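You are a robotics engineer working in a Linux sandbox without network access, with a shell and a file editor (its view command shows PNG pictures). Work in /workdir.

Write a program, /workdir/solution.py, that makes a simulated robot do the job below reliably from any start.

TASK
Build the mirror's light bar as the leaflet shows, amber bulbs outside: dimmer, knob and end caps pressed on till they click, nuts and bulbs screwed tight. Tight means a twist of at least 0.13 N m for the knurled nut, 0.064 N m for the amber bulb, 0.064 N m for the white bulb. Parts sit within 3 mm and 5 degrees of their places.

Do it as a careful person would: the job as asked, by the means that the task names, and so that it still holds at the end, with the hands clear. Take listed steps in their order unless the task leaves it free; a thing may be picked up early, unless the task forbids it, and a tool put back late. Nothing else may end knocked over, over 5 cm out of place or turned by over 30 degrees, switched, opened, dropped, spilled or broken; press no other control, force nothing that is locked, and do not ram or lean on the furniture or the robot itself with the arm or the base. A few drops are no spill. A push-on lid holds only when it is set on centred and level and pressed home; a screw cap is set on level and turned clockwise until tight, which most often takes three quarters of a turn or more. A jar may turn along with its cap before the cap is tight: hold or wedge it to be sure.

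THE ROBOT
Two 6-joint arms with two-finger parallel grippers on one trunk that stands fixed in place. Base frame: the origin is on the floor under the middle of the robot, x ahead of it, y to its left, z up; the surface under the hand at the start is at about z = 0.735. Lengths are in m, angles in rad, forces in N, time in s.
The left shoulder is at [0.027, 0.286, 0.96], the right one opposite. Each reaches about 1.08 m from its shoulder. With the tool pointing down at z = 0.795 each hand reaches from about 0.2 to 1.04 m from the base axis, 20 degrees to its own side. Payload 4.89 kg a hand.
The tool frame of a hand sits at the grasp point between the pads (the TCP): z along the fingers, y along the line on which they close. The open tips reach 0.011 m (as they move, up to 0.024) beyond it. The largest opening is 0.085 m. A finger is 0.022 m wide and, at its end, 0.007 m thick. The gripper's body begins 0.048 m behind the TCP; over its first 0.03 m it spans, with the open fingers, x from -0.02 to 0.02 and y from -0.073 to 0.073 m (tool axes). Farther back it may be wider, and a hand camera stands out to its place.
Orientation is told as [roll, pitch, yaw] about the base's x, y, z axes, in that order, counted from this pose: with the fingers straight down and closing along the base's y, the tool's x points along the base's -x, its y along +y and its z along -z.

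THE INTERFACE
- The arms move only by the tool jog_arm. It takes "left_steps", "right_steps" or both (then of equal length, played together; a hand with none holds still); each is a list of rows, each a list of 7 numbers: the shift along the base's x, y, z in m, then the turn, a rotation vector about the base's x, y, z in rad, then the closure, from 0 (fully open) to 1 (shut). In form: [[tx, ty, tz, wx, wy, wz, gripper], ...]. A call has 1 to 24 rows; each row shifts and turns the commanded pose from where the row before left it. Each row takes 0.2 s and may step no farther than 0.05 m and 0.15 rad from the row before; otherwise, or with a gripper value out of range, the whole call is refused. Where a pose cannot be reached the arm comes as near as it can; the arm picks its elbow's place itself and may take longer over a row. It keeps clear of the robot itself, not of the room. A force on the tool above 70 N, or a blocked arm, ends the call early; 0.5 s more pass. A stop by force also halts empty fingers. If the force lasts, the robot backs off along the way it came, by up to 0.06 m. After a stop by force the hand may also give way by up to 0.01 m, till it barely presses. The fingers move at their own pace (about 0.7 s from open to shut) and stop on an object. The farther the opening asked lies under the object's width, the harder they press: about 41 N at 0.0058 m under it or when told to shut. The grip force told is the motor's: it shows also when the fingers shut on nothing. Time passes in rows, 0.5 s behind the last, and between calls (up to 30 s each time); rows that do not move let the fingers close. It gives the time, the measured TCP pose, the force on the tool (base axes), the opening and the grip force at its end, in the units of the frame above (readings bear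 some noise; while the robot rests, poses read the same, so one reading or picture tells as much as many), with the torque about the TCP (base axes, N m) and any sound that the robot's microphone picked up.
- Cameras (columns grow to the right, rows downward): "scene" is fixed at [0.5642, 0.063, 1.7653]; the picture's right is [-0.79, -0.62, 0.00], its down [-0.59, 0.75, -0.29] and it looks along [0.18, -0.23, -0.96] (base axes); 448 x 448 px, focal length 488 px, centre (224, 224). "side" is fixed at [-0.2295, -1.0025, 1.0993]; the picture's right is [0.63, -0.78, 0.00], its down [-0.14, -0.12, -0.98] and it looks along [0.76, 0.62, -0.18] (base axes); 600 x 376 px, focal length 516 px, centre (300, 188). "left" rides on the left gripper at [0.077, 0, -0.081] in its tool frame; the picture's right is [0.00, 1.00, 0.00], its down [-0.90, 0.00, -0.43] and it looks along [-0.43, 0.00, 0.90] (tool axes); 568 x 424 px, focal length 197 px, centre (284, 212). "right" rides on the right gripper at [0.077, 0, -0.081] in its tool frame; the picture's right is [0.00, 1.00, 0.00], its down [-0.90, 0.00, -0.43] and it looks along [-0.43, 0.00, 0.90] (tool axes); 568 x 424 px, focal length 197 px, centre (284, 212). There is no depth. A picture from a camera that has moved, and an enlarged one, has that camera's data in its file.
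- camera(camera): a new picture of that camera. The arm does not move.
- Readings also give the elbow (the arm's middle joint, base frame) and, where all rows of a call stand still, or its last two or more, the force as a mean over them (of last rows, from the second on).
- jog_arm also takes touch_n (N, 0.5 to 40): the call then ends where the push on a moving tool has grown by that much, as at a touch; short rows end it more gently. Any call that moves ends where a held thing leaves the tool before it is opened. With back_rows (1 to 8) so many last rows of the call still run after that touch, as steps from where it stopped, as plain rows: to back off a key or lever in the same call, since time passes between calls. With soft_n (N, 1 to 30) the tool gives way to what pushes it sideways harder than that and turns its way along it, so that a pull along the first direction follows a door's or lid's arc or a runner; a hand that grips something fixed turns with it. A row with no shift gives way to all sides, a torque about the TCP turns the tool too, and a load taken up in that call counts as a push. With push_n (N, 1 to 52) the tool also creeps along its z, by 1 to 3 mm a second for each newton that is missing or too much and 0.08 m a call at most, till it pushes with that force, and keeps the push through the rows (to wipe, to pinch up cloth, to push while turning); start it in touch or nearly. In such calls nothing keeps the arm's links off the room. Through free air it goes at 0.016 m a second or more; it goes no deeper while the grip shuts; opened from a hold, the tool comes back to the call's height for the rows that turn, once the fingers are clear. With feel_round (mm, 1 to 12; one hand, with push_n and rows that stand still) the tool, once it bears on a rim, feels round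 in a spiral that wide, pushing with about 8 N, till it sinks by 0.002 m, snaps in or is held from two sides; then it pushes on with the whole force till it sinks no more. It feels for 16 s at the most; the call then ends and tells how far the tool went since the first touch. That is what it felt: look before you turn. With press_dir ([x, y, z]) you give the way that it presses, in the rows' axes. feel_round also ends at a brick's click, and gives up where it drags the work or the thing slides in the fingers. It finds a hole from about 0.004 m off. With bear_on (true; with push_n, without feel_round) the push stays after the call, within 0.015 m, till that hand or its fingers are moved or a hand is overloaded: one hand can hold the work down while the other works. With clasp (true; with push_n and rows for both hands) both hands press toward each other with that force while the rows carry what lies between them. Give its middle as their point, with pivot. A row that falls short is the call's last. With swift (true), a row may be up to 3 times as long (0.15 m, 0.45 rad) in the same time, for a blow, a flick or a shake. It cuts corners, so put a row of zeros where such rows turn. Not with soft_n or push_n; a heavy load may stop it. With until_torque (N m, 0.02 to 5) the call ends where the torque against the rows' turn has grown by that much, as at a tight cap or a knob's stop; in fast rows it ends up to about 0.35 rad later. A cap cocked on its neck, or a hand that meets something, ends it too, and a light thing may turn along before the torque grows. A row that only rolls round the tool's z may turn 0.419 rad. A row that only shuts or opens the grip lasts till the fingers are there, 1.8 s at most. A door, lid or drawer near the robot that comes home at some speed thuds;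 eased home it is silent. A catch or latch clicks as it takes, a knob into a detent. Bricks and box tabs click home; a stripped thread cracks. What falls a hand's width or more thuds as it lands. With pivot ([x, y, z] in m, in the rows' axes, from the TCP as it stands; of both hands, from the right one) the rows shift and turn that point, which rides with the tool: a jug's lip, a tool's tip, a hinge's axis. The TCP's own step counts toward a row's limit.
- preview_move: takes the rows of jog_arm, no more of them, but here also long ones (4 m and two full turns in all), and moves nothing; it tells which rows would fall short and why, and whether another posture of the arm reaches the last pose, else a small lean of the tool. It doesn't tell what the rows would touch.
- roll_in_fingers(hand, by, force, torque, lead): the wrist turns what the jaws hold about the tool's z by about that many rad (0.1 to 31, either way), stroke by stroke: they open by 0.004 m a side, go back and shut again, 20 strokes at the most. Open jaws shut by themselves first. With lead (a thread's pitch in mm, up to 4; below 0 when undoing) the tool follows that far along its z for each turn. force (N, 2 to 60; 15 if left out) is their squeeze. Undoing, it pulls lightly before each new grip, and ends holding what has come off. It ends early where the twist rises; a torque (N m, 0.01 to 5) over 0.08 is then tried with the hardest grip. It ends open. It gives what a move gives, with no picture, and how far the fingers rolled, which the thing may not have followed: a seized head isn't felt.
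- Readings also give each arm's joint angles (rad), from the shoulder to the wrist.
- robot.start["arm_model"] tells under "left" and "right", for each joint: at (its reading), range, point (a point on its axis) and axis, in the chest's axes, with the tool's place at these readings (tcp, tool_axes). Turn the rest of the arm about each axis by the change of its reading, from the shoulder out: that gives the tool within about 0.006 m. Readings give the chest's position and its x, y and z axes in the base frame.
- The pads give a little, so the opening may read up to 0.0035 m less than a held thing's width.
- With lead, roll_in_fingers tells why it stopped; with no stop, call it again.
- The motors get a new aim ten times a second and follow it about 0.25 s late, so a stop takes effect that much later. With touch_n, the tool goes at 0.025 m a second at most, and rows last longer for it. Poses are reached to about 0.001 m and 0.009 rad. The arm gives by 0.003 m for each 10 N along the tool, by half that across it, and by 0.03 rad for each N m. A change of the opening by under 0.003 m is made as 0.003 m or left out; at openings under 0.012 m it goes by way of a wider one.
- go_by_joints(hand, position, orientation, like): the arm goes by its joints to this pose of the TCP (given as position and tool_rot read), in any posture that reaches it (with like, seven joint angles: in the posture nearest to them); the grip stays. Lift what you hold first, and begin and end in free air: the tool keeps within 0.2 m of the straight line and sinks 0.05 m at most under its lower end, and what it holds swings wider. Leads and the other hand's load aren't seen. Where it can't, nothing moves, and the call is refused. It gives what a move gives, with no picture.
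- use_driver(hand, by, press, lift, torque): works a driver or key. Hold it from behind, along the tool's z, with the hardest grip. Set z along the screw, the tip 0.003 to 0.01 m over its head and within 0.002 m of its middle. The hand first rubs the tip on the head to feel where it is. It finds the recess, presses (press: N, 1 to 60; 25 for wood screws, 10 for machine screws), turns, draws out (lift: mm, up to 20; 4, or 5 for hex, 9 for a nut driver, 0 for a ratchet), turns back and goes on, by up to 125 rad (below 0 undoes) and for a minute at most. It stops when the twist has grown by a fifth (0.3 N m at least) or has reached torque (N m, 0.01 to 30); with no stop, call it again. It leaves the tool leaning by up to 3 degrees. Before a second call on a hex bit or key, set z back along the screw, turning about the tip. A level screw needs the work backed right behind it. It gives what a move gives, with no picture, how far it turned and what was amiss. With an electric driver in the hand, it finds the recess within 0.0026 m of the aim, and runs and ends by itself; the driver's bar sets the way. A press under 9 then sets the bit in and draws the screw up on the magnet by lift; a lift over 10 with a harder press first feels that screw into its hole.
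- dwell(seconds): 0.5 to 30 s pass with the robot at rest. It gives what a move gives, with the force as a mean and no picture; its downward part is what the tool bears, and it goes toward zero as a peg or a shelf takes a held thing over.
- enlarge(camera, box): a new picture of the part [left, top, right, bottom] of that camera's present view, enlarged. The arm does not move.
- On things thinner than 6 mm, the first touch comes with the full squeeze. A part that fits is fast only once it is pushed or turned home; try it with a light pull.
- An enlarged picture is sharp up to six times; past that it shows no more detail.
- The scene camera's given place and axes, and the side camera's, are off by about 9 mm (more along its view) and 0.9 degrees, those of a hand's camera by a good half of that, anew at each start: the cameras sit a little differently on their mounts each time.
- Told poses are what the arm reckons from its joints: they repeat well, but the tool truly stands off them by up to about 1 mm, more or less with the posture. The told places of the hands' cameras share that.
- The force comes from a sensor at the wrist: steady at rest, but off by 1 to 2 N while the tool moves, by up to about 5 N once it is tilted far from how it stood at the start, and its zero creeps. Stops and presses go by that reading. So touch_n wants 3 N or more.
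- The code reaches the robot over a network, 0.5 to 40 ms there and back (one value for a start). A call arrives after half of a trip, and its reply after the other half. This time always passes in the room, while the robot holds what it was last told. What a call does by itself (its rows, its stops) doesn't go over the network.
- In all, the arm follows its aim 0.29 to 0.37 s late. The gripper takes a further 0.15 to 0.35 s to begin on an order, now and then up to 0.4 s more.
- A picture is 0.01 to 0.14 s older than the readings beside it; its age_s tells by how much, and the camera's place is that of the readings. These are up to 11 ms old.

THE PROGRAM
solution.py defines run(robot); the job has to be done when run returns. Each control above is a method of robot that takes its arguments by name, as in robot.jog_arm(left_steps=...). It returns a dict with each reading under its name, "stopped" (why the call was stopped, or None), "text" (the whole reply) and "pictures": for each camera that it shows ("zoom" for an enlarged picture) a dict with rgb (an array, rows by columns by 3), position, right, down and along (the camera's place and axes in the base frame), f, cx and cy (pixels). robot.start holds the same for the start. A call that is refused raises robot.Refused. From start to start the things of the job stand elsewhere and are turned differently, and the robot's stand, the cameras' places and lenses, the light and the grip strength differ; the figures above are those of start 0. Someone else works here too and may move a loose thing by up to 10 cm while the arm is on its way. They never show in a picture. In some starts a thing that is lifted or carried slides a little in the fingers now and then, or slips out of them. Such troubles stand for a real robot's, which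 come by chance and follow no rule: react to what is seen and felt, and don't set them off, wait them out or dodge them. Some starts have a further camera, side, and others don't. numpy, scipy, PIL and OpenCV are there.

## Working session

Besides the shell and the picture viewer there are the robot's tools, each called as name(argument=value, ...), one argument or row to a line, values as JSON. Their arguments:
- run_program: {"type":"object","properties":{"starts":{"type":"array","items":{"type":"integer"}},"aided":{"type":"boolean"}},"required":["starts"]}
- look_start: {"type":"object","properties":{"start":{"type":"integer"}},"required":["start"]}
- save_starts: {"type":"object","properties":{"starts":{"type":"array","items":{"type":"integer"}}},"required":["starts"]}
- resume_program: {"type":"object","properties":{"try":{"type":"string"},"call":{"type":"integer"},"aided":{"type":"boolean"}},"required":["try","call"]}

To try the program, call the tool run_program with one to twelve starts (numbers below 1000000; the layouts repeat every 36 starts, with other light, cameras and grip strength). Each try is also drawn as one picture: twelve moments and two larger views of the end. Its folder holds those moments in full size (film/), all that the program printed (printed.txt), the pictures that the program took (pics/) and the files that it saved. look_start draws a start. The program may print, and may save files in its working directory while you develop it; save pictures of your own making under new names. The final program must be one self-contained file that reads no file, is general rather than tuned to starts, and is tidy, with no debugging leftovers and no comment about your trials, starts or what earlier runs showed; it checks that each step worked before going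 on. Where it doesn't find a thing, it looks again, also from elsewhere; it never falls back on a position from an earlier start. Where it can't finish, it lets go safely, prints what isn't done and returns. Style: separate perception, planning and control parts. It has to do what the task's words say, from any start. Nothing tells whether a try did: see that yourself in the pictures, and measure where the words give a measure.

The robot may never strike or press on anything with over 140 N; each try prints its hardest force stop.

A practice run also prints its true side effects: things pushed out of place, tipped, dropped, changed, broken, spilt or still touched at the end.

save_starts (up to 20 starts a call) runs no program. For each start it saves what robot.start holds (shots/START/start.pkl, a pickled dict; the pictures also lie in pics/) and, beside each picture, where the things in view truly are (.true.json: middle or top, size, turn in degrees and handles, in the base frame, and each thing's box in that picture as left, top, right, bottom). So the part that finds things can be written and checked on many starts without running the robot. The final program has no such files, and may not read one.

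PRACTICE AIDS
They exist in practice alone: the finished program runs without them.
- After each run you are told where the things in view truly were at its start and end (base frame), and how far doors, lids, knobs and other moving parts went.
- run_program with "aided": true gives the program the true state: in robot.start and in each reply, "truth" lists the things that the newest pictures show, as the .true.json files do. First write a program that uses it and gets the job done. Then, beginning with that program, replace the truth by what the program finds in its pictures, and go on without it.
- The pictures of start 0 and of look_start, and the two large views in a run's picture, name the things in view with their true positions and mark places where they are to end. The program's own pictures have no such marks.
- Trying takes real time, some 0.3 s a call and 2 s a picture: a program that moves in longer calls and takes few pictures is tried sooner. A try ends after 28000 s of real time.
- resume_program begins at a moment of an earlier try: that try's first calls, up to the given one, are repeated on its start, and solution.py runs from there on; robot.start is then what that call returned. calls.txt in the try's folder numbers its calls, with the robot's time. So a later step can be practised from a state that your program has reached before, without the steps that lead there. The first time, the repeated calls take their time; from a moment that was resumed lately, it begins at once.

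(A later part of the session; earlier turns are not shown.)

```bash
cd /workdir && cat src/60_hand.py
```

```text
# ======================================================================================================================
# CONTROL
# ======================================================================================================================

WIDE_BOX = [95, 36, 473, 318]
SQUEEZE = 0.008  # how far under a part's width the fingers are asked to go
GIVE = 0.0003  # how far the arm yields for each newton
TOUCH = 4.0


class Link:
    """The robot, with its newest readings and what is known of its cameras' mounts."""

    def __init__(self, robot):
        self.robot, self.reply = robot, robot.start
        self.mounts = {name: CAMERA_ON_TOOL for name in HANDS}
        self.clicked = False  # whether the part that is being fitted has clicked home

    def move(self, control, **arguments):
        """Work a control. Gives the reason for an early stop, or None."""
        try:
            self.reply = getattr(self.robot, control)(**arguments)
        except self.robot.Refused as refusal:
            raise Setback(f"the robot refused {control}: {refusal}") from None
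        for sound in re.findall("snap|click|pop", str(self.reply.get("heard"))):
            self.clicked = sound != "pop"
        return self.reply["stopped"]


class Hand:
    """One arm with its gripper and camera. While it holds a part, at the pose `held`, `move` is the move under way."""

    def __init__(self, link, name):
        self.link, self.name = link, name
        self.arm = Arm(link.robot.start, name)
        self.side = 1 if name == "left" else -1
        self.asked = FULL_OPENING
        self.move = self.held = self.gains = None

    def reading(self, what):
        return np.array(self.link.reply[f"{self.name}_{what}"], float)

    @property
    def tool(self):
        return pose(self.reading("position"), Rotation.from_euler("xyz", self.reading("tool_rot")).as_matrix() @ DOWN)

    @property
    def opening(self):
        return float(self.reading("opening"))

    @property
    def body(self):
        """Points on the gripper and on its load, in the tool's frame."""
        load = apply(self.held, self.move.thing.shape.skin) if self.move else np.zeros((0, 3))
        return np.vstack([gripper_skin(round(self.opening, 3)), load])

    @property
    def screens(self):
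        """The solids that may stand between the camera and what it is to see, in the tool's frame."""
        load = self.move.thing.shape.at(self.held) if self.move else []
        return [Solid(points) for points in gripper_pieces(self.opening)[:7]] + load

    def height_over(self, tool):
        """How many mm the tool stands higher than some pose."""
        return (self.tool[2, 3] - tool[2, 3]) / MM

    def check_hold(self):
        if self.move and not -0.0045 < self.opening - self.move.width < 0.004:
            kind, self.move = self.move.thing.kind, None
            raise Setback(f"the {kind} is not between the fingers")

    def jog(self, tools, **options):
        """Pass through tool poses, a row for each. Gives the reason for an early stop, or None."""
        path, closure = [self.tool, *tools], float(np.clip(1 - self.asked / FULL_OPENING, 0, 1))
        rows = [[*map(float, b[:3, 3] - a[:3, 3]), *map(float, turn_vector(b @ inverse(a))), closure]
                for a, b in zip(path, path[1:])]
        for first in range(0, len(rows), 24):
            stop = self.link.move("jog_arm", **{f"{self.name}_steps": rows[first:first + 24]}, **options)
            self.check_hold()
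            if stop:
                return stop
        return None

    def stay(self, rows, **options):
        return self.jog([self.tool] * rows, **options)

    def line(self, goal, step=0.015, **options):
        start = self.tool
        shift, twist = goal[:3, 3] - start[:3, 3], turn_vector(goal @ inverse(start))
        count = int(max(np.linalg.norm(shift) / step, np.linalg.norm(twist) / 0.1)) + 1
        return self.jog([pose(start[:3, 3] + share * shift, turn(share * twist) @ start[:3, :3])
                         for share in np.r_[np.linspace(0, 1, count + 1)[1:], 1]], **options)

    def rise(self, height):
        """Go up, as far as the arm reaches, without brushing what is between the fingers."""
        way = UP if self.move else way_out(self.tool)
        goals = [shifted(self.tool, share * height * way) for share in (1, 0.8, 0.6, 0.4)]
        self.line(next((goal for goal in goals if self.arm.reaches(goal)), goals[-1]))

    def travel(self, goal, space):
        route = plan_route(self.arm, space, np.delete(self.reading("joint angles"), 2), goal, self.body)
        if stop := self.jog(route + [goal]):
            raise Setback(f"the {self.name} arm was stopped on its way: {stop}")

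    def park(self, space):
        place = pose((0.42, self.side * 0.57, 1.08), DOWN)
        if gap(self.tool, place) > 0.03:
            self.travel(place, space)

    def feel_to(self, goal):
        """Go straight to a pose, but stop at a touch. Gives whether there was one."""
        return bool(self.line(goal, 0.005, touch_n=TOUCH))

    def push(self, force, **options):
        """Push down till a force is reached, then ease off."""
        for _ in range(3):
            self.stay(8, push_n=force, press_dir=[0, 0, -1], **options)
            if options or self.reading("wrist_force")[2] > force - 3:
                break
        for _ in range(3):
            if (left := self.reading("wrist_force")[2]) > TOUCH:
                self.line(shifted(self.tool, left * GIVE * UP))

    def set_opening(self, opening):
        opening = min(opening, FULL_OPENING)
        if opening != self.asked:
            self.asked = opening
            self.stay(2)

    def grip(self, move):
        held = inverse(self.tool) @ move.thing.pose @ move.askew
        self.set_opening(move.width - SQUEEZE)
        self.move, self.held = move, held
        self.check_hold()

    def release(self, opening):
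        self.move = None
        self.set_opening(opening)

    def let_go(self):
        """Lower the load straight down till it rests on something, and leave it there."""
        self.feel_to(shifted(self.tool, (TABLE - self.tool[2, 3]) * UP))
        self.release(self.opening + 0.01)
        self.rise(HOVER)

    def screw(self, fitting):
        """Turn what the fingers hold till it is tight. The last strokes are short, lest the rail turn along."""
        self.move = None
        free_run = 2 * np.pi * (fitting.thread / fitting.lead - 0.42)
        for _ in range(40):
            stop = self.link.move("roll_in_fingers", hand=self.name, by=float(np.clip(free_run, 0.5, 25)),
                                  force=fitting.squeeze, torque=fitting.torque, lead=fitting.lead)
            self.asked = self.opening
            if "torque asked" in str(stop):
                return
            if "shut on nothing" in str(stop):
                break
            free_run -= self.link.reply["fingers rolled"]
        raise Setback("a thread does not come tight")

    def look(self, box=WIDE_BOX):
        picture = self.link.robot.enlarge(camera=self.name, box=box)["pictures"]["zoom"]
        if self.gains is None:  # the first look is down at the middle of the bench
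            self.gains = white_balance(picture["rgb"])
        return View(picture, self.gains, self.name, self.tool, self.opening, self.link.mounts)
```

```bash
cd /workdir && cat src/80_fitter.py
```

```text
class Fitter:
    """Carries out the planned moves."""

    def __init__(self, hands, scene, lookout):
        self.hands, self.scene, self.lookout = hands, scene, lookout
        self.arms = {name: hand.arm for name, hand in hands.items()}

    def carry_out(self, move):
        """Gives whether the move filled its seat. It is left undone if a closer look calls for another plan."""
        hand, thing = self.hands[move.hand], move.thing
        planned = thing.pose
        hand.set_opening(move.opening)
        self.lookout.confirm(hand, thing, planned @ move.grasp)
        turned = np.linalg.norm(turn_vector(thing.pose @ inverse(planned)))
        if gap(planned, thing.pose) > 0.003 or turned > 0.15 or not hand.arm.reaches(move.approach):
            return False
        self.reach_for(hand, move, self.lookout.space())
        if move.pulled:
            self.pull(hand, move)
            return False
        hand.grip(move)
        self.scene.loose.remove(thing)
        if move.seat:
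            self.fit(hand, move)
        else:
            hand.rise(HOVER)
            self.set_down(hand, move.goal)
        return bool(move.seat)

    def reach_for(self, hand, move, space):
        """Bring the open fingers down around a part."""
        tool = move.thing.pose @ move.grasp
        hand.travel(move.approach, space)
        if hand.feel_to(tool) and gap(hand.tool, tool) > 0.002:
            raise Setback(f"something keeps the fingers from the {move.thing.kind}")

    def pull(self, hand, move):
        stop = hand.line(move.goal @ move.grasp, 0.005, touch_n=20)
        hand.rise(0.025)
        play = 0.01 * unit((move.goal - move.thing.pose)[:3, 3])  # of the fingers in the holes
        move.thing.pose = shifted(move.goal, -play)
        if stop:
            raise Setback(f"the {move.thing.kind} is stuck on the bench")

    def set_down(self, hand, goal):
        move, tool = hand.move, goal @ inverse(hand.held)
        hand.travel(shifted(tool, HOVER * UP), self.lookout.space())
        self.lookout.follow_held(hand, hand.look())
        tool = goal @ inverse(hand.held)
        hand.line(shifted(tool, 0.015 * UP))
        if hand.feel_to(shifted(tool, -0.004 * UP)) and hand.height_over(tool) > 7:
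            hand.rise(0.003)  # a tilted force sensor may tell a touch where there is none
            hand.feel_to(shifted(tool, -0.004 * UP))
        if hand.height_over(tool) > 7:
            self.scene.firm &= ~BENCH.footprint(apply(goal, move.thing.shape.points))
            raise Setback(f"the place for the {move.thing.kind} is taken")
        self.scene.loose.append(replace(move.thing, pose=goal))
        hand.release(move.width + 0.007)
        hand.rise(HOVER)

    def fit(self, hand, move):
        """Bring the gripped part home on its seat, let go, and check it."""
        seat, fitting = move.seat, move.seat.fitting
        on_rail = inverse(self.scene.rail) @ move.goal
        if seat.carries(self.scene.rail, move.thing):
            hand.push(fitting.force)
        elif not any(self.insert(hand, seat, on_rail) for _ in range(3)):
            raise Setback(f"{seat} does not go on")
        if fitting.clicks:
            self.press_home(hand, Thing(seat.kind, self.scene.rail @ on_rail))
        if fitting.lead:
            hand = self.screw(hand, seat)
        hand.release(max(move.width + 0.007, hand.asked))
        hand.rise(HOVER)
        self.lookout.check_seat(hand, seat, on_rail)
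        hand.link.clicked = False

    def insert(self, hand, seat, on_rail):
        """Lift the held part, sight its seat and lower it onto that. Gives whether the seat has caught it."""
        fitting = seat.fitting
        clear = COVER_HEIGHT if seat.kind == "cap" else fitting.entry
        aside = 0.002 * outward(self.scene.rail, seat) * (seat.kind == "cap")  # clear of the cover's end

        def tool_at(height):
            """The tool's pose when the part is so many mm above its seat."""
            return shifted(self.scene.rail @ on_rail @ inverse(hand.held), height * MM * UP)

        hand.rise(HOVER)
        self.lookout.sight_seat(hand, seat, tool_at(clear + 12))
        hand.travel(shifted(tool_at(clear + 12), aside), self.lookout.space())
        self.lookout.follow_held(hand, hand.look())
        hand.line(shifted(tool_at(clear + 6), aside))
        if seat.kind == "cap":
            hand.feel_to(shifted(tool_at(fitting.entry + 6), aside))
            hand.line(tool_at(fitting.entry + 4))
        hand.link.clicked = False
        return (self.lower_bulb if "bulb" in seat.kind else self.lower_part)(hand, fitting, tool_at(0))

    def lower_part(self, hand, fitting, seated):
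        """Lower the tool toward its pose `seated`, and feel round if the part lands beside its pins or stud."""
        def caught():
            return hand.link.clicked or hand.height_over(seated) < fitting.caught

        hand.feel_to(shifted(seated, (fitting.thread - 3) * MM * UP))
        for search in ({}, {"feel_round": 3 if fitting.clicks else 5}, {}):
            if not caught():
                hand.push(fitting.force, **search)
        return caught()

    def lower_bulb(self, hand, fitting, seated):
        """Like lower_part. But a bulb would swivel if its tip slid over the rim, so it is lifted from spot to spot."""
        swivel = unit(np.cross(seated[:3, 1], UP))
        for offset in (0, 5, -5, 10, -10):
            spot = shifted(seated, offset * MM * swivel)
            if offset:
                hand.rise(0.006)
                hand.line(shifted(spot, (fitting.entry + 6) * MM * UP))
            if not hand.feel_to(shifted(spot, (fitting.thread - 4) * MM * UP)):
                break
            if hand.height_over(seated) < fitting.entry - 1.5:
                hand.push(fitting.force)
            if hand.height_over(seated) < fitting.entry - 4:
                if offset:
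                    hand.line(shifted(seated, hand.height_over(seated) * MM * UP))
                    hand.push(fitting.force)
                return fitting.thread - 4 < hand.height_over(seated) < fitting.caught
        return False

    def press_home(self, hand, part):
        """Press a part till it clicks: by the grip or, if that is too weak, with the finger tips on its top."""
        for force in (12, 26):
            if not hand.link.clicked:
                hand.push(force)
        hand.release(hand.move.width + 0.007)
        if hand.link.clicked:
            return
        opening, top = 0.014, apply(part.pose, part.shape.solids[0].points)[:, 2].max()
        tool = pose(np.r_[hand.tool[:2, 3], top + finger_reach(opening)], hand.tool[:3, :3])
        hand.line(shifted(tool, 0.014 * UP))
        hand.set_opening(opening)
        if not hand.feel_to(shifted(tool, -0.004 * UP)):
            raise Setback(f"the {part.kind} is not felt on its seat")
        for force in (42, 50):
            if not hand.link.clicked:
                hand.push(force)
        hand.rise(0.01)
        if not hand.link.clicked:
            raise Setback(f"the {part.kind} does not click home")

    def screw(self, hand, seat):
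        """Screw a part tight, with a new grip if the hold is off its axis or shallow. Gives the hand that did it."""
        tool, part = hand.tool, Thing(seat.kind, shifted(self.scene.rail @ seat.pose, seat.fitting.thread * MM * UP))
        off_axis = angle_between(tool[:3, 2], -UP) > 2 * DEG or np.hypot(*hand.held[:2, 3]) > 0.0015
        if off_axis or hand.height_over(part.pose @ hand.move.grasp) > 1.3:
            hand.release(hand.move.width + 0.007)
            hand.rise(HOVER)
            move = screwing_grip(self.arms, self.lookout.space(), part)
            space = Space(self.scene.heights(added=[part]))
            if move.hand != hand.name:
                hand.park(space)
            hand = self.hands[move.hand]
            hand.set_opening(move.opening)
            self.reach_for(hand, move, space)
            hand.grip(move)
        hand.screw(seat.fitting)
        return hand

    def clear_hands(self):
        """Put down what a hand still holds, and lift both hands clear of the bench."""
        for hand in self.hands.values():
            if hand.move:
                hand.rise(HOVER)
                self.put_away(hand)
            elif hand.tool[2, 3] < TABLE + 0.16:
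                hand.release(hand.opening + 0.01)
                hand.rise(HOVER)

    def put_away(self, hand):
        move = replace(hand.move, grasp=inverse(hand.held))
        planner = Planner(self.arms, self.scene, move.thing)
        spots = planner.spots(hand.tool[:2, 3])
        for up in (next_ups(move.thing)[-1], next_ups(move.thing)[0]):
            if found := planner.to_bench([move], up, spots):
                self.set_down(hand, found[0].goal)
                return
        hand.let_go()
```

```bash
cd /workdir && ls runs/060_start238 runs/060_start238/film | head -40; cat runs/060_start238/printed.txt | head -40; grep -n "roll_in" runs/060_start238/calls.txt | head -80 | cut -c1-250
```

```text
runs/060_start238:
calls.txt
film
film.png
pics
printed.txt
solution.py

runs/060_start238/film:
00_0s.png
01_108s.png
02_174s.png
03_619s.png
04_1181s.png
05_1618s.png
06_2219s.png
07_2780s.png
08_3806s.png
09_5240s.png
10_5818s.png
11_6793s.png
Setback: the rosette is not between the fingers.
Setback: the rosette is not where it was.
Setback: a thread does not come tight.
Setback: a thread does not come tight.
Setback: a thread does not come tight.
Setback: a thread does not come tight.
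Setback: a thread does not come tight.
Setback: a thread does not come tight.
Setback: a thread does not come tight.
Setback: a thread does not come tight.
Setback: a thread does not come tight.
Not done: the amber bulb at -142 mm, the white bulb at -48 mm, the white bulb at +48 mm.
109:109 292.4 s roll_in_fingers
110:110 355.5 s roll_in_fingers
111:111 383.1 s roll_in_fingers
112:112 389.4 s roll_in_fingers
113:113 395.6 s roll_in_fingers
114:114 401.6 s roll_in_fingers
115:115 413.9 s roll_in_fingers
134:134 513.8 s roll_in_fingers
135:135 576.5 s roll_in_fingers
136:136 600.5 s roll_in_fingers
137:137 606.5 s roll_in_fingers
138:138 619.0 s roll_in_fingers
139:139 632.2 s roll_in_fingers
571:571 1605.0 s roll_in_fingers
572:572 1611.3 s roll_in_fingers
573:573 1617.6 s roll_in_fingers
574:574 1623.8 s roll_in_fingers
575:575 1630.4 s roll_in_fingers
576:576 1651.3 s roll_in_fingers
613:613 1794.5 s roll_in_fingers
614:614 1800.8 s roll_in_fingers
615:615 1807.1 s roll_in_fingers
616:616 1813.7 s roll_in_fingers
617:617 1827.1 s roll_in_fingers
618:618 1833.6 s roll_in_fingers
619:619 1847.9 s roll_in_fingers
620:620 1854.5 s roll_in_fingers
621:621 1867.9 s roll_in_fingers
622:622 1874.0 s roll_in_fingers
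623:623 1887.7 s roll_in_fingers
624:624 1894.0 s roll_in_fingers
625:625 1908.0 s roll_in_fingers
626:626 1914.5 s roll_in_fingers
627:627 1927.9 s roll_in_fingers
628:628 1934.2 s roll_in_fingers
629:629 1947.9 s roll_in_fingers
630:630 1954.2 s roll_in_fingers
631:631 1968.2 s roll_in_fingers
632:632 1974.7 s roll_in_fingers
633:633 1988.1 s roll_in_fingers
634:634 1994.3 s roll_in_fingers
635:635 2008.0 s roll_in_fingers
636:636 2014.0 s roll_in_fingers
637:637 2027.7 s roll_in_fingers
638:638 2034.0 s roll_in_fingers
639:639 2047.7 s roll_in_fingers
640:640 2054.0 s roll_in_fingers
641:641 2067.7 s roll_in_fingers
642:642 2074.2 s roll_in_fingers
643:643 2087.7 s roll_in_fingers
644:644 2094.2 s roll_in_fingers
645:645 2107.3 s roll_in_fingers
646:646 2113.9 s roll_in_fingers
647:647 2127.9 s roll_in_fingers
648:648 2134.5 s roll_in_fingers
649:649 2148.2 s roll_in_fingers
650:650 2154.1 s roll_in_fingers
651:651 2167.8 s roll_in_fingers
652:652 2174.4 s roll_in_fingers
706:706 2371.7 s roll_in_fingers
707:707 2378.0 s roll_in_fingers
708:708 2384.6 s roll_in_fingers
709:709 2391.1 s roll_in_fingers
710:710 2397.1 s roll_in_fingers
711:711 2403.3 s roll_in_fingers
712:712 2417.1 s roll_in_fingers
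713:713 2423.0 s roll_in_fingers
714:714 2437.3 s roll_in_fingers
715:715 2443.9 s roll_in_fingers
716:716 2457.5 s roll_in_fingers
717:717 2463.8 s roll_in_fingers
718:718 2476.9 s roll_in_fingers
719:719 2483.2 s roll_in_fingers
720:720 2497.2 s roll_in_fingers
721:721 2503.1 s roll_in_fingers
722:722 2516.8 s roll_in_fingers
723:723 2523.6 s roll_in_fingers
724:724 2537.6 s roll_in_fingers
725:725 2543.9 s roll_in_fingers
726:726 2557.9 s roll_in_fingers
```

```bash
cd /workdir && cat src/70_lookout.py src/90_main.py
```

```text
# Where the hands look over the bench from: x, y and the tool's tilt.
STATIONS = {"right": [(0.65, -0.28, 0), (0.65, -0.56, 0), (0.70, -0.80, 0), (0.84, -0.52, -0.15), (0.82, -0.24, -0.15)],
            "left": [(0.65, 0.0, 0), (0.65, 0.28, 0), (0.72, 0.48, 0), (0.84, 0.26, -0.15), (0.80, 0.0, -0.15)]}


class Lookout:
    """Moves the hands' cameras about and keeps the scene up to date."""

    def __init__(self, hands, scene):
        self.hands, self.scene = hands, scene
        self.surveys = 0
        self.calibrated = False

    def space(self, without=()):
        return Space(self.scene.heights(without))

    def look_from(self, hand, tool, space):
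        for other in self.hands.values():
            if other is not hand:
                other.park(space)
        hand.travel(tool, space)
        return hand.look()

    def wide_views(self, space):
        """Pictures of the whole bench; each survey takes them from other places."""
        shift = np.array([(0, 0, 0), (-0.05, 0.07, -0.02), (0.04, -0.07, 0.02)][self.surveys % 3])
        for name, hand in self.hands.items():
            for x, y, tilt in STATIONS[name]:
                station = pose(shift + (x, y, 1.04), tool_axes(0, tilt))
                yield self.look_from(hand, raised(hand.arm, station, station[2, 3]), space)

    def rail_views(self, rail, space):
        """Closer pictures of the rail, with the cameras turned in several ways."""
        for hand in reversed(self.hands.values()):
            for along, axes in ((0.07, tool_axes(1.5)), (0.1, tool_axes(0)), (0.07, tool_axes(-1.5)),
                                (0.05, turn(-hand.side * 0.4 * EX) @ tool_axes(0, -0.2))):
                tool = viewpoint(hand.arm, space, apply(rail, (hand.side * along, 0, 0.04)), [axes], 0.25)
                if tool is not None:
                    yield self.look_from(hand, tool, space)

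    def calibrate(self, views, rail):
        """Find how the cameras sit on the hands, from the rail, the cover and the rack. Gives the rail's pose."""
        long_parts = [Thing("rail", rail)]
        for name in self.hands:
            own = [view for view in views if view.hand == name]
            long_parts[0].pose = aim_camera(own, long_parts[0].pose)
            calibrate(own, long_parts, (4, 3, 2, 1.5))
        long_parts += filter(None, (find_long_part(views, kind, long_parts[0].solids()) for kind in ("cover", "rack")))
        if calibrate(views, long_parts, (3, 2, 1.5, 1.2)) < 0.6:
            views[0].mounts.update(dict.fromkeys(HANDS, CAMERA_ON_TOOL))
            raise Setback("the cameras' pictures do not agree")
        self.calibrated = True
        return long_parts[0].pose

    def locate_rail(self, views):
        """The rail's pose: it is sought where it last stood, then by its open sockets, then by its end caps."""
        if self.calibrated and self.follow_rail(views):
            return self.scene.rail
        if (rail := find_rail(views, self.scene.rail_shape)) is not None:
            return rail
        if self.calibrated and any(self.follow_rail(views, near=guess) for guess in cap_pairs(views)):
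            return self.scene.rail
        raise Setback("the rail is not to be seen")

    def survey(self, wanted, seats):
        """Look over the whole bench for the rail, the wanted parts (a list of kinds) and all that is in the way.

        The parts for some seats are also sought on these seats and, if they are still missing, in any pose anywhere.
        """
        scene, space = self.scene, self.space()
        for hand in self.hands.values():
            hand.set_opening(FULL_OPENING)
        views = list(self.wide_views(space))
        self.surveys += 1
        rail = self.locate_rail(views)
        views += self.rail_views(rail, space)
        scene.rail = rail if self.calibrated else self.calibrate(views, rail)
        self.follow_rail(views)
        scene.loose = []
        for seat in seats:
            seen = find_on_axis(views, seat.kind, rail @ seat.pose, seat.fitting.entry * MM, scene.solids())
            if seen.merit > 0.55 and (purity(views, seen, scene.solids()) or 0) > 0.3:
                scene.loose.append(seen)
        for kind in ["cover"] * ("cover" in scene.lacking(wanted)) + ["rack"]:
            scene.loose += filter(None, [find_long_part(views, kind, scene.solids())])
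        scene.loose += find_parts(views, [kind for kind in scene.lacking(wanted) if kind != "cover"], scene.things())
        for kind in scene.lacking([seat.kind for seat in seats if seat.kind != "cover"]):
            scene.loose += filter(None, [find_stray(views, kind, scene.things())])
        scene.clutter, scene.firm = map_bench(views, scene.solids())

    def follow_rail(self, views, screens=(), near=None):
        """Refit the rail near its last pose, or near another. Gives whether it was found there."""
        scene = self.scene
        others = solids_of(scene.loose) + list(screens)
        near = scene.rail if near is None else near
        level = flat(near[:2, 3], heading(near[:, 0]))
        for wider, far in (((), 1), ((12, 10, 8, 6), 4)):
            place, fit = fit_on_bench(views, scene.rail_shape, level, (*wider, 4, 2.5, 1.5, 1.2),
                                      (0.003 * far, 0.003 * far, 0.0005, 1e-5, 1e-5, 0.015 * far), others)
            if fit.support > 0.6 and fit.count > 50:
                scene.rail = place
                return True
        return False

    def looks(self, hand, targets, tool, space):
        """Pictures of some points: first from near a tool pose, then from higher up and from other sides."""
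        above = np.r_[targets.mean(0)[:2], max(tool[2, 3], targets[:, 2].max()) + 0.05]
        higher = [raised(hand.arm, pose(above, tool_axes(hand.side * yaw)), above[2]) for yaw in (0, 1.5, -1.5)]
        for near in (tool, *higher):
            if (place := vantage(hand.arm, space, near, hand.body, hand.screens, targets)) is not None:
                yield self.look_from(hand, place, space)

    def confirm(self, hand, thing, tool):
        """Refit a loose part in a picture from near the place where it is to be gripped, or else from higher up."""
        others, best = self.scene.solids([thing]), replace(thing, merit=0.0)
        for view in self.looks(hand, thing.samples, tool, self.space()):
            best = max(best, refit_nearby(view, thing, others), key=lambda seen: seen.merit)
            if best.merit > 0.33:
                break
        if best.merit < 0.22:
            raise Setback(f"the {thing.kind} is not where it was")
        thing.pose, thing.evidence = best.pose, best.evidence

    def sight_seat(self, hand, seat, tool):
        """From near a tool pose over a seat, refit the rail and the part in the hand."""
        targets = np.vstack([circle(12, SOCKET_TOP + 4, x, count=6) for x in SOCKETS if abs(x - seat.x) < 60])
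        if seat.kind == "cap":
            targets = np.vstack([targets, lattice((seat.x,), (-28, -17, 17, 28), (BASE_TOP + 2, COVER_TOP))])
        for view in itertools.islice(self.looks(hand, apply(self.scene.rail, targets), tool, self.space()), 3):
            self.follow_held(hand, view)
            if self.follow_rail([view], hand.move.thing.shape.at(view.tool @ hand.held, PLAIN)):
                return
        raise Setback("the rail is not where it was")

    def follow_held(self, hand, view):
        """Take note if the part in a hand has slid. A bulb is free to swivel, so it is always refitted."""
        thing = hand.move.thing
        held, fit = find_held(view, thing.kind, hand.held)
        slide = np.linalg.norm(apply(held, thing.shape.points) - apply(hand.held, thing.shape.points), axis=1).max()
        if fit.support > 0.5 and ("bulb" in thing.kind or slide > 0.0025):
            hand.held = held

    def check_seat(self, hand, seat, on_rail):
        """Look whether a part sits at its seat, if need be from several sides, and enter it as built."""
        scene, views = self.scene, []
        part = Thing(seat.kind, scene.rail @ on_rail)
        for view in self.looks(hand, part.samples, hand.tool, Space(scene.heights(added=[part]))):
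            views.append(view)
            if not self.follow_rail(views, part.solids(PLAIN)) and seat.fitting.lead:
                continue  # the rail may have turned along with the screw
            seen = find_on_axis(views, seat.kind, scene.rail @ on_rail, seat.fitting.entry * MM, scene.solids())
            off = (seen.pose - scene.rail @ on_rail)[:3, 3] * (1, 1, 0.45 if "bulb" in seat.kind else 1)
            if seen.merit > 0.55 and np.linalg.norm(off) < 0.003:  # from above, a globe's height shows only roughly
                scene.built.append(Thing(seat.kind, on_rail))
                return
        raise Setback(f"{seat} is not seen in its place")


# ======================================================================================================================
# THE JOB
# ======================================================================================================================

MOST_SETBACKS = 8
MOST_MOVES = 30


@contextmanager
def reported(setbacks):
    """Print and list a step that fails, or whose pictures or plans can't be worked out, and go on behind it."""
    try:
        yield
    except (Setback, ArithmeticError, LookupError, ValueError, cv2.error) as setback:
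        print(f"Setback: {setback}.")
        setbacks.append(setback)


class Job:
    def __init__(self, robot):
        link = Link(robot)
        self.hands, self.scene = {name: Hand(link, name) for name in HANDS}, Scene()
        self.lookout = Lookout(self.hands, self.scene)
        self.fitter = Fitter(self.hands, self.scene, self.lookout)
        self.open_seats = [seat for step in LEAFLET for seat in step]
        self.in_doubt = True

    def advance(self, seats, setbacks):
        """Make one move toward filling some seats."""
        if self.in_doubt:
            self.fitter.clear_hands()
            self.lookout.survey([seat.kind for seat in self.open_seats], seats)
        self.in_doubt = True
        move = next_move(self.fitter.arms, self.scene, seats, setbacks)
        if move is None:
            raise Setback(f"no way is found to bring {seats[0]}")
        if self.fitter.carry_out(move):
            self.open_seats.remove(move.seat)
        self.in_doubt = False

    def do_step(self, step):
        """Fill the seats of one of the leaflet's steps. Gives whether that worked."""
        setbacks = []
        for _ in range(MOST_MOVES):
            seats = [seat for seat in step if seat in self.open_seats]
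            if not seats or len(setbacks) > MOST_SETBACKS:
                break
            with reported(setbacks):
                self.advance(seats, len(setbacks))
        return not any(seat in self.open_seats for seat in step)

    def finish(self):
        """Leave nothing in the fingers, and take the hands out of the way."""
        with reported([]):
            self.fitter.clear_hands()
        for hand in self.hands.values():
            with reported([]):
                if hand.move:
                    hand.let_go()
                hand.park(self.lookout.space())


def run(robot):
    job = Job(robot)
    for step in LEAFLET:
        if not job.do_step(step):
            break
    job.finish()
    print("Not done: " + ", ".join(map(str, job.open_seats)) + "." if job.open_seats else "The light bar is built.")
```

View /workdir/runs/060_start238/film.png

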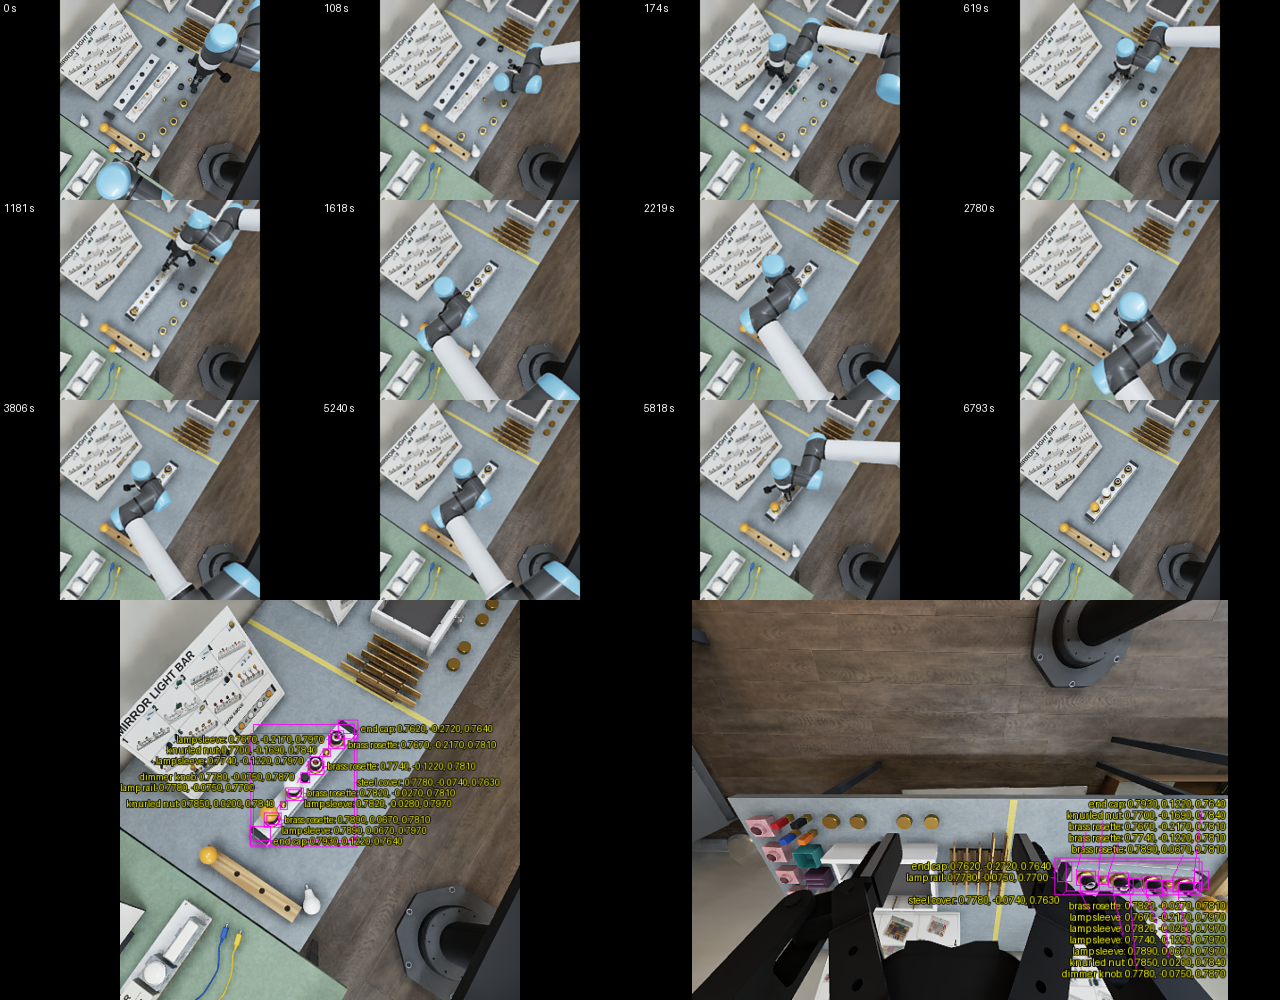

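```bash
cd /workdir && sed -n 555,665p runs/060_start238/calls.txt | awk '{printf "%s | ", $0} NR%4==0{print ""}'; ls runs/060_start238/pics | grep png | tr '\n' ' '
```

```text
555 1508.6 s jog_arm | 556 1510.3 s jog_arm | 557 1515.6 s jog_arm | 558 1515.6 s enlarge | 
559 1517.5 s jog_arm | 560 1517.5 s enlarge | 561 1518.6 s jog_arm | 562 1520.4 s jog_arm | 
563 1522.7 s jog_arm | 564 1523.8 s jog_arm | 565 1525.3 s jog_arm | 566 1527.0 s jog_arm | 
567 1529.4 s jog_arm | 568 1534.0 s jog_arm | 569 1536.9 s jog_arm | 570 1539.3 s jog_arm | 
571 1605.0 s roll_in_fingers | 572 1611.3 s roll_in_fingers | 573 1617.6 s roll_in_fingers | 574 1623.8 s roll_in_fingers | 
575 1630.4 s roll_in_fingers | 576 1651.3 s roll_in_fingers | 577 1652.8 s jog_arm | 578 1654.6 s jog_arm | 
579 1654.6 s enlarge | 580 1657.9 s jog_arm | 581 1663.8 s jog_arm | 582 1668.1 s jog_arm | 
583 1668.2 s enlarge | 584 1670.0 s jog_arm | 585 1672.9 s jog_arm | 586 1675.1 s jog_arm | 
587 1676.8 s jog_arm | 588 1682.6 s jog_arm | 589 1683.9 s jog_arm | 590 1684.0 s enlarge | 
591 1688.3 s jog_arm | 592 1688.3 s enlarge | 593 1689.5 s jog_arm | 594 1690.8 s jog_arm | 
595 1691.9 s jog_arm | 596 1693.0 s jog_arm | 597 1694.4 s jog_arm | 598 1696.7 s jog_arm | 
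599 1697.8 s jog_arm | 600 1699.0 s jog_arm | 601 1700.1 s jog_arm | 602 1702.4 s jog_arm | 
603 1703.5 s jog_arm | 604 1705.0 s jog_arm | 605 1706.7 s jog_arm | 606 1713.4 s jog_arm | 
607 1715.1 s jog_arm | 608 1716.6 s jog_arm | 609 1722.2 s jog_arm | 610 1723.5 s jog_arm | 
611 1726.4 s jog_arm | 612 1728.6 s jog_arm | 613 1794.5 s roll_in_fingers | 614 1800.8 s roll_in_fingers | 
615 1807.1 s roll_in_fingers | 616 1813.7 s roll_in_fingers | 617 1827.1 s roll_in_fingers | 618 1833.6 s roll_in_fingers | 
619 1847.9 s roll_in_fingers | 620 1854.5 s roll_in_fingers | 621 1867.9 s roll_in_fingers | 622 1874.0 s roll_in_fingers | 
623 1887.7 s roll_in_fingers | 624 1894.0 s roll_in_fingers | 625 1908.0 s roll_in_fingers | 626 1914.5 s roll_in_fingers | 
627 1927.9 s roll_in_fingers | 628 1934.2 s roll_in_fingers | 629 1947.9 s roll_in_fingers | 630 1954.2 s roll_in_fingers | 
631 1968.2 s roll_in_fingers | 632 1974.7 s roll_in_fingers | 633 1988.1 s roll_in_fingers | 634 1994.3 s roll_in_fingers | 
635 2008.0 s roll_in_fingers | 636 2014.0 s roll_in_fingers | 637 2027.7 s roll_in_fingers | 638 2034.0 s roll_in_fingers | 
639 2047.7 s roll_in_fingers | 640 2054.0 s roll_in_fingers | 641 2067.7 s roll_in_fingers | 642 2074.2 s roll_in_fingers | 
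643 2087.7 s roll_in_fingers | 644 2094.2 s roll_in_fingers | 645 2107.3 s roll_in_fingers | 646 2113.9 s roll_in_fingers | 
647 2127.9 s roll_in_fingers | 648 2134.5 s roll_in_fingers | 649 2148.2 s roll_in_fingers | 650 2154.1 s roll_in_fingers | 
651 2167.8 s roll_in_fingers | 652 2174.4 s roll_in_fingers | 653 2175.9 s jog_arm | 654 2177.6 s jog_arm | 
655 2179.3 s jog_arm | 656 2181.0 s jog_arm | 657 2185.6 s jog_arm | 658 2185.6 s enlarge | 
659 2188.1 s jog_arm | 660 2188.2 s enlarge | 661 2190.5 s jog_arm | 662 2190.5 s enlarge | 
663 2193.3 s jog_arm | 664 2193.3 s enlarge | 665 2195.8 s jog_arm | 000_left.png 000_right.png 000_scene.png 000_side.png 004_zoom.png 006_zoom.png 008_zoom.png 011_zoom.png 014_zoom.png 018_zoom.png 020_zoom.png 022_zoom.png 025_zoom.png 027_zoom.png 030_zoom.png 032_zoom.png 035_zoom.png 037_zoom.png 041_zoom.png 044_zoom.png 046_zoom.png 049_zoom.png 053_zoom.png 063_zoom.png 071_zoom.png 079_zoom.png 081_zoom.png 095_zoom.png 098_zoom.png 1002_zoom.png 1004_zoom.png 1006_zoom.png 1008_zoom.png 1010_zoom.png 1013_zoom.png 1015_zoom.png 1017_zoom.png 1019_zoom.png 1021_zoom.png 1023_zoom.png 1025_zoom.png 1027_zoom.png 1029_zoom.png 1032_zoom.png 1034_zoom.png 1036_zoom.png 1038_zoom.png 1041_zoom.png 105_zoom.png 108_zoom.png 1094_zoom.png 1096_zoom.png 1098_zoom.png 1100_zoom.png 1102_zoom.png 1105_zoom.png 1107_zoom.png 1109_zoom.png 1111_zoom.png 1113_zoom.png 1115_zoom.png 1117_zoom.png 1119_zoom.png 1121_zoom.png 1124_zoom.png 1126_zoom.png 1128_zoom.png 1130_zoom.png 1133_zoom.png 1135_zoom.png 114_zoom.png 1193_zoom.png 1195_zoom.png 1197_zoom.png 1199_zoom.png 1201_zoom.png 1205_zoom.png 1207_zoom.png 1209_zoom.png 1211_zoom.png 1213_zoom.png 1215_zoom.png 1217_zoom.png 1219_zoom.png 121_zoom.png 1221_zoom.png 1224_zoom.png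 1226_zoom.png 1228_zoom.png 1230_zoom.png 1235_zoom.png 128_zoom.png 1290_zoom.png 1292_zoom.png 1294_zoom.png 1296_zoom.png 1298_zoom.png 1301_zoom.png 1303_zoom.png 1305_zoom.png 1307_zoom.png 1309_zoom.png 130_zoom.png 1311_zoom.png 1313_zoom.png 1315_zoom.png 1317_zoom.png 1320_zoom.png 1322_zoom.png 1324_zoom.png 1326_zoom.png 1329_zoom.png 1331_zoom.png 1384_zoom.png 1386_zoom.png 1388_zoom.png 1390_zoom.png 1392_zoom.png 1395_zoom.png 1397_zoom.png 1399_zoom.png 1401_zoom.png 1403_zoom.png 1405_zoom.png 1407_zoom.png 1409_zoom.png 1411_zoom.png 1414_zoom.png 1416_zoom.png 1418_zoom.png 1420_zoom.png 1425_zoom.png 146_zoom.png 151_zoom.png 158_zoom.png 160_zoom.png 174_zoom.png 180_zoom.png 187_zoom.png 197_zoom.png 203_zoom.png 214_zoom.png 220_zoom.png 222_zoom.png 236_zoom.png 241_zoom.png 247_zoom.png 254_zoom.png 262_zoom.png 269_zoom.png 275_zoom.png 277_zoom.png 289_zoom.png 292_zoom.png 298_zoom.png 300_zoom.png 319_zoom.png 323_zoom.png 336_zoom.png 338_zoom.png 340_zoom.png 342_zoom.png 344_zoom.png 347_zoom.png 349_zoom.png 351_zoom.png 353_zoom.png 355_zoom.png 357_zoom.png 359_zoom.png 361_zoom.png 363_zoom.png 367_zoom.png 369_zoom.png 371_zoom.png 373_zoom.png 378_zoom.png 380_zoom.png 382_zoom.png 385_zoom.png 391_zoom.png 393_zoom.png 395_zoom.png 397_zoom.png 399_zoom.png 403_zoom.png 405_zoom.png 407_zoom.png 409_zoom.png 412_zoom.png 414_zoom.png 416_zoom.png 418_zoom.png 420_zoom.png 423_zoom.png 425_zoom.png 427_zoom.png 429_zoom.png 434_zoom.png 440_zoom.png 449_zoom.png 455_zoom.png 457_zoom.png 464_zoom.png 469_zoom.png 475_zoom.png 477_zoom.png 483_zoom.png 487_zoom.png 494_zoom.png 496_zoom.png 502_zoom.png 505_zoom.png 511_zoom.png 513_zoom.png 519_zoom.png 524_zoom.png 531_zoom.png 533_zoom.png 539_zoom.png 544_zoom.png 550_zoom.png 552_zoom.png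 558_zoom.png 560_zoom.png 563_zoom.png 569_zoom.png 571_zoom.png 578_zoom.png 583_zoom.png 589_zoom.png 591_zoom.png 597_zoom.png 600_zoom.png 606_zoom.png 608_zoom.png 629_zoom.png 633_zoom.png 640_zoom.png 642_zoom.png 713_zoom.png 715_zoom.png 717_zoom.png 719_zoom.png 721_zoom.png 724_zoom.png 726_zoom.png 728_zoom.png 730_zoom.png 732_zoom.png 735_zoom.png 737_zoom.png 739_zoom.png 741_zoom.png 744_zoom.png 746_zoom.png 748_zoom.png 750_zoom.png 755_zoom.png 811_zoom.png 813_zoom.png 815_zoom.png 817_zoom.png 819_zoom.png 823_zoom.png 825_zoom.png 827_zoom.png 829_zoom.png 831_zoom.png 833_zoom.png 835_zoom.png 837_zoom.png 839_zoom.png 842_zoom.png 844_zoom.png 846_zoom.png 848_zoom.png 851_zoom.png 905_zoom.png 907_zoom.png 909_zoom.png 911_zoom.png 913_zoom.png 917_zoom.png 919_zoom.png 921_zoom.png 923_zoom.png 925_zoom.png 927_zoom.png 929_zoom.png 931_zoom.png 933_zoom.png 936_zoom.png 938_zoom.png 940_zoom.png 942_zoom.png 948_zoom.png 
```

```bash
cd /workdir && cp solution.py tmp/solution_final_060.py && cp -r src tmp/src_060 && grep -n "Fitting(" -A1 src/*.py | head -30; cat > solution.py <<'EOF'
import numpy as np
def run(robot):
    r = robot.start
    print({k: r[k] for k in r if k.startswith('left_') and 'joint' not in k})
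    free = 2*np.pi*(8/4-0.42)
    for by, force in [(None,None)]*0:
        pass
    import sys
    seq=[(FREE,SQ)]+[(0.5,SQ)]*7
    for by, force in seq:
        r = robot.roll_in_fingers(hand='left', by=float(by), force=force, torque=TQ, lead=LEAD)
        print(by, force, r['stopped'], r['fingers rolled'], r['left_position'], r['left_opening'], r['left_wrist_force'], r['left_torque'], r.get('heard'))
        print(r['text'][:600])
EOF
sed -n 1,200p src/44_plan.py | grep -n "Fitting" 
```

```text
src/44_plan.py:22:    "dimmer": Fitting(8, 6.3, 1, clicks=True),
src/44_plan.py:23:    "cover": Fitting(32, 9, 26),
src/44_plan.py:24:    "nut": Fitting(11, 8, 1, thread=5, lead=0.8, torque=0.18, squeeze=20),
src/44_plan.py:25:    "knob": Fitting(11, 6, 1, clicks=True),
src/44_plan.py:26:    "cap": Fitting(11, 6, 1, clicks=True),
src/44_plan.py:27:    "rosette": Fitting(29, 12, 26),
src/44_plan.py:28:    "sleeve": Fitting(19, 8, 38),
src/44_plan.py:29:    "bulb": Fitting(20, 14, 76, thread=8.4, lead=2.8, torque=0.1, squeeze=8),
src/44_plan.py-30-}
4:class Fitting:
22:    "dimmer": Fitting(8, 6.3, 1, clicks=True),
23:    "cover": Fitting(32, 9, 26),
24:    "nut": Fitting(11, 8, 1, thread=5, lead=0.8, torque=0.18, squeeze=20),
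25:    "knob": Fitting(11, 6, 1, clicks=True),
26:    "cap": Fitting(11, 6, 1, clicks=True),
27:    "rosette": Fitting(29, 12, 26),
28:    "sleeve": Fitting(19, 8, 38),
29:    "bulb": Fitting(20, 14, 76, thread=8.4, lead=2.8, torque=0.1, squeeze=8),
```

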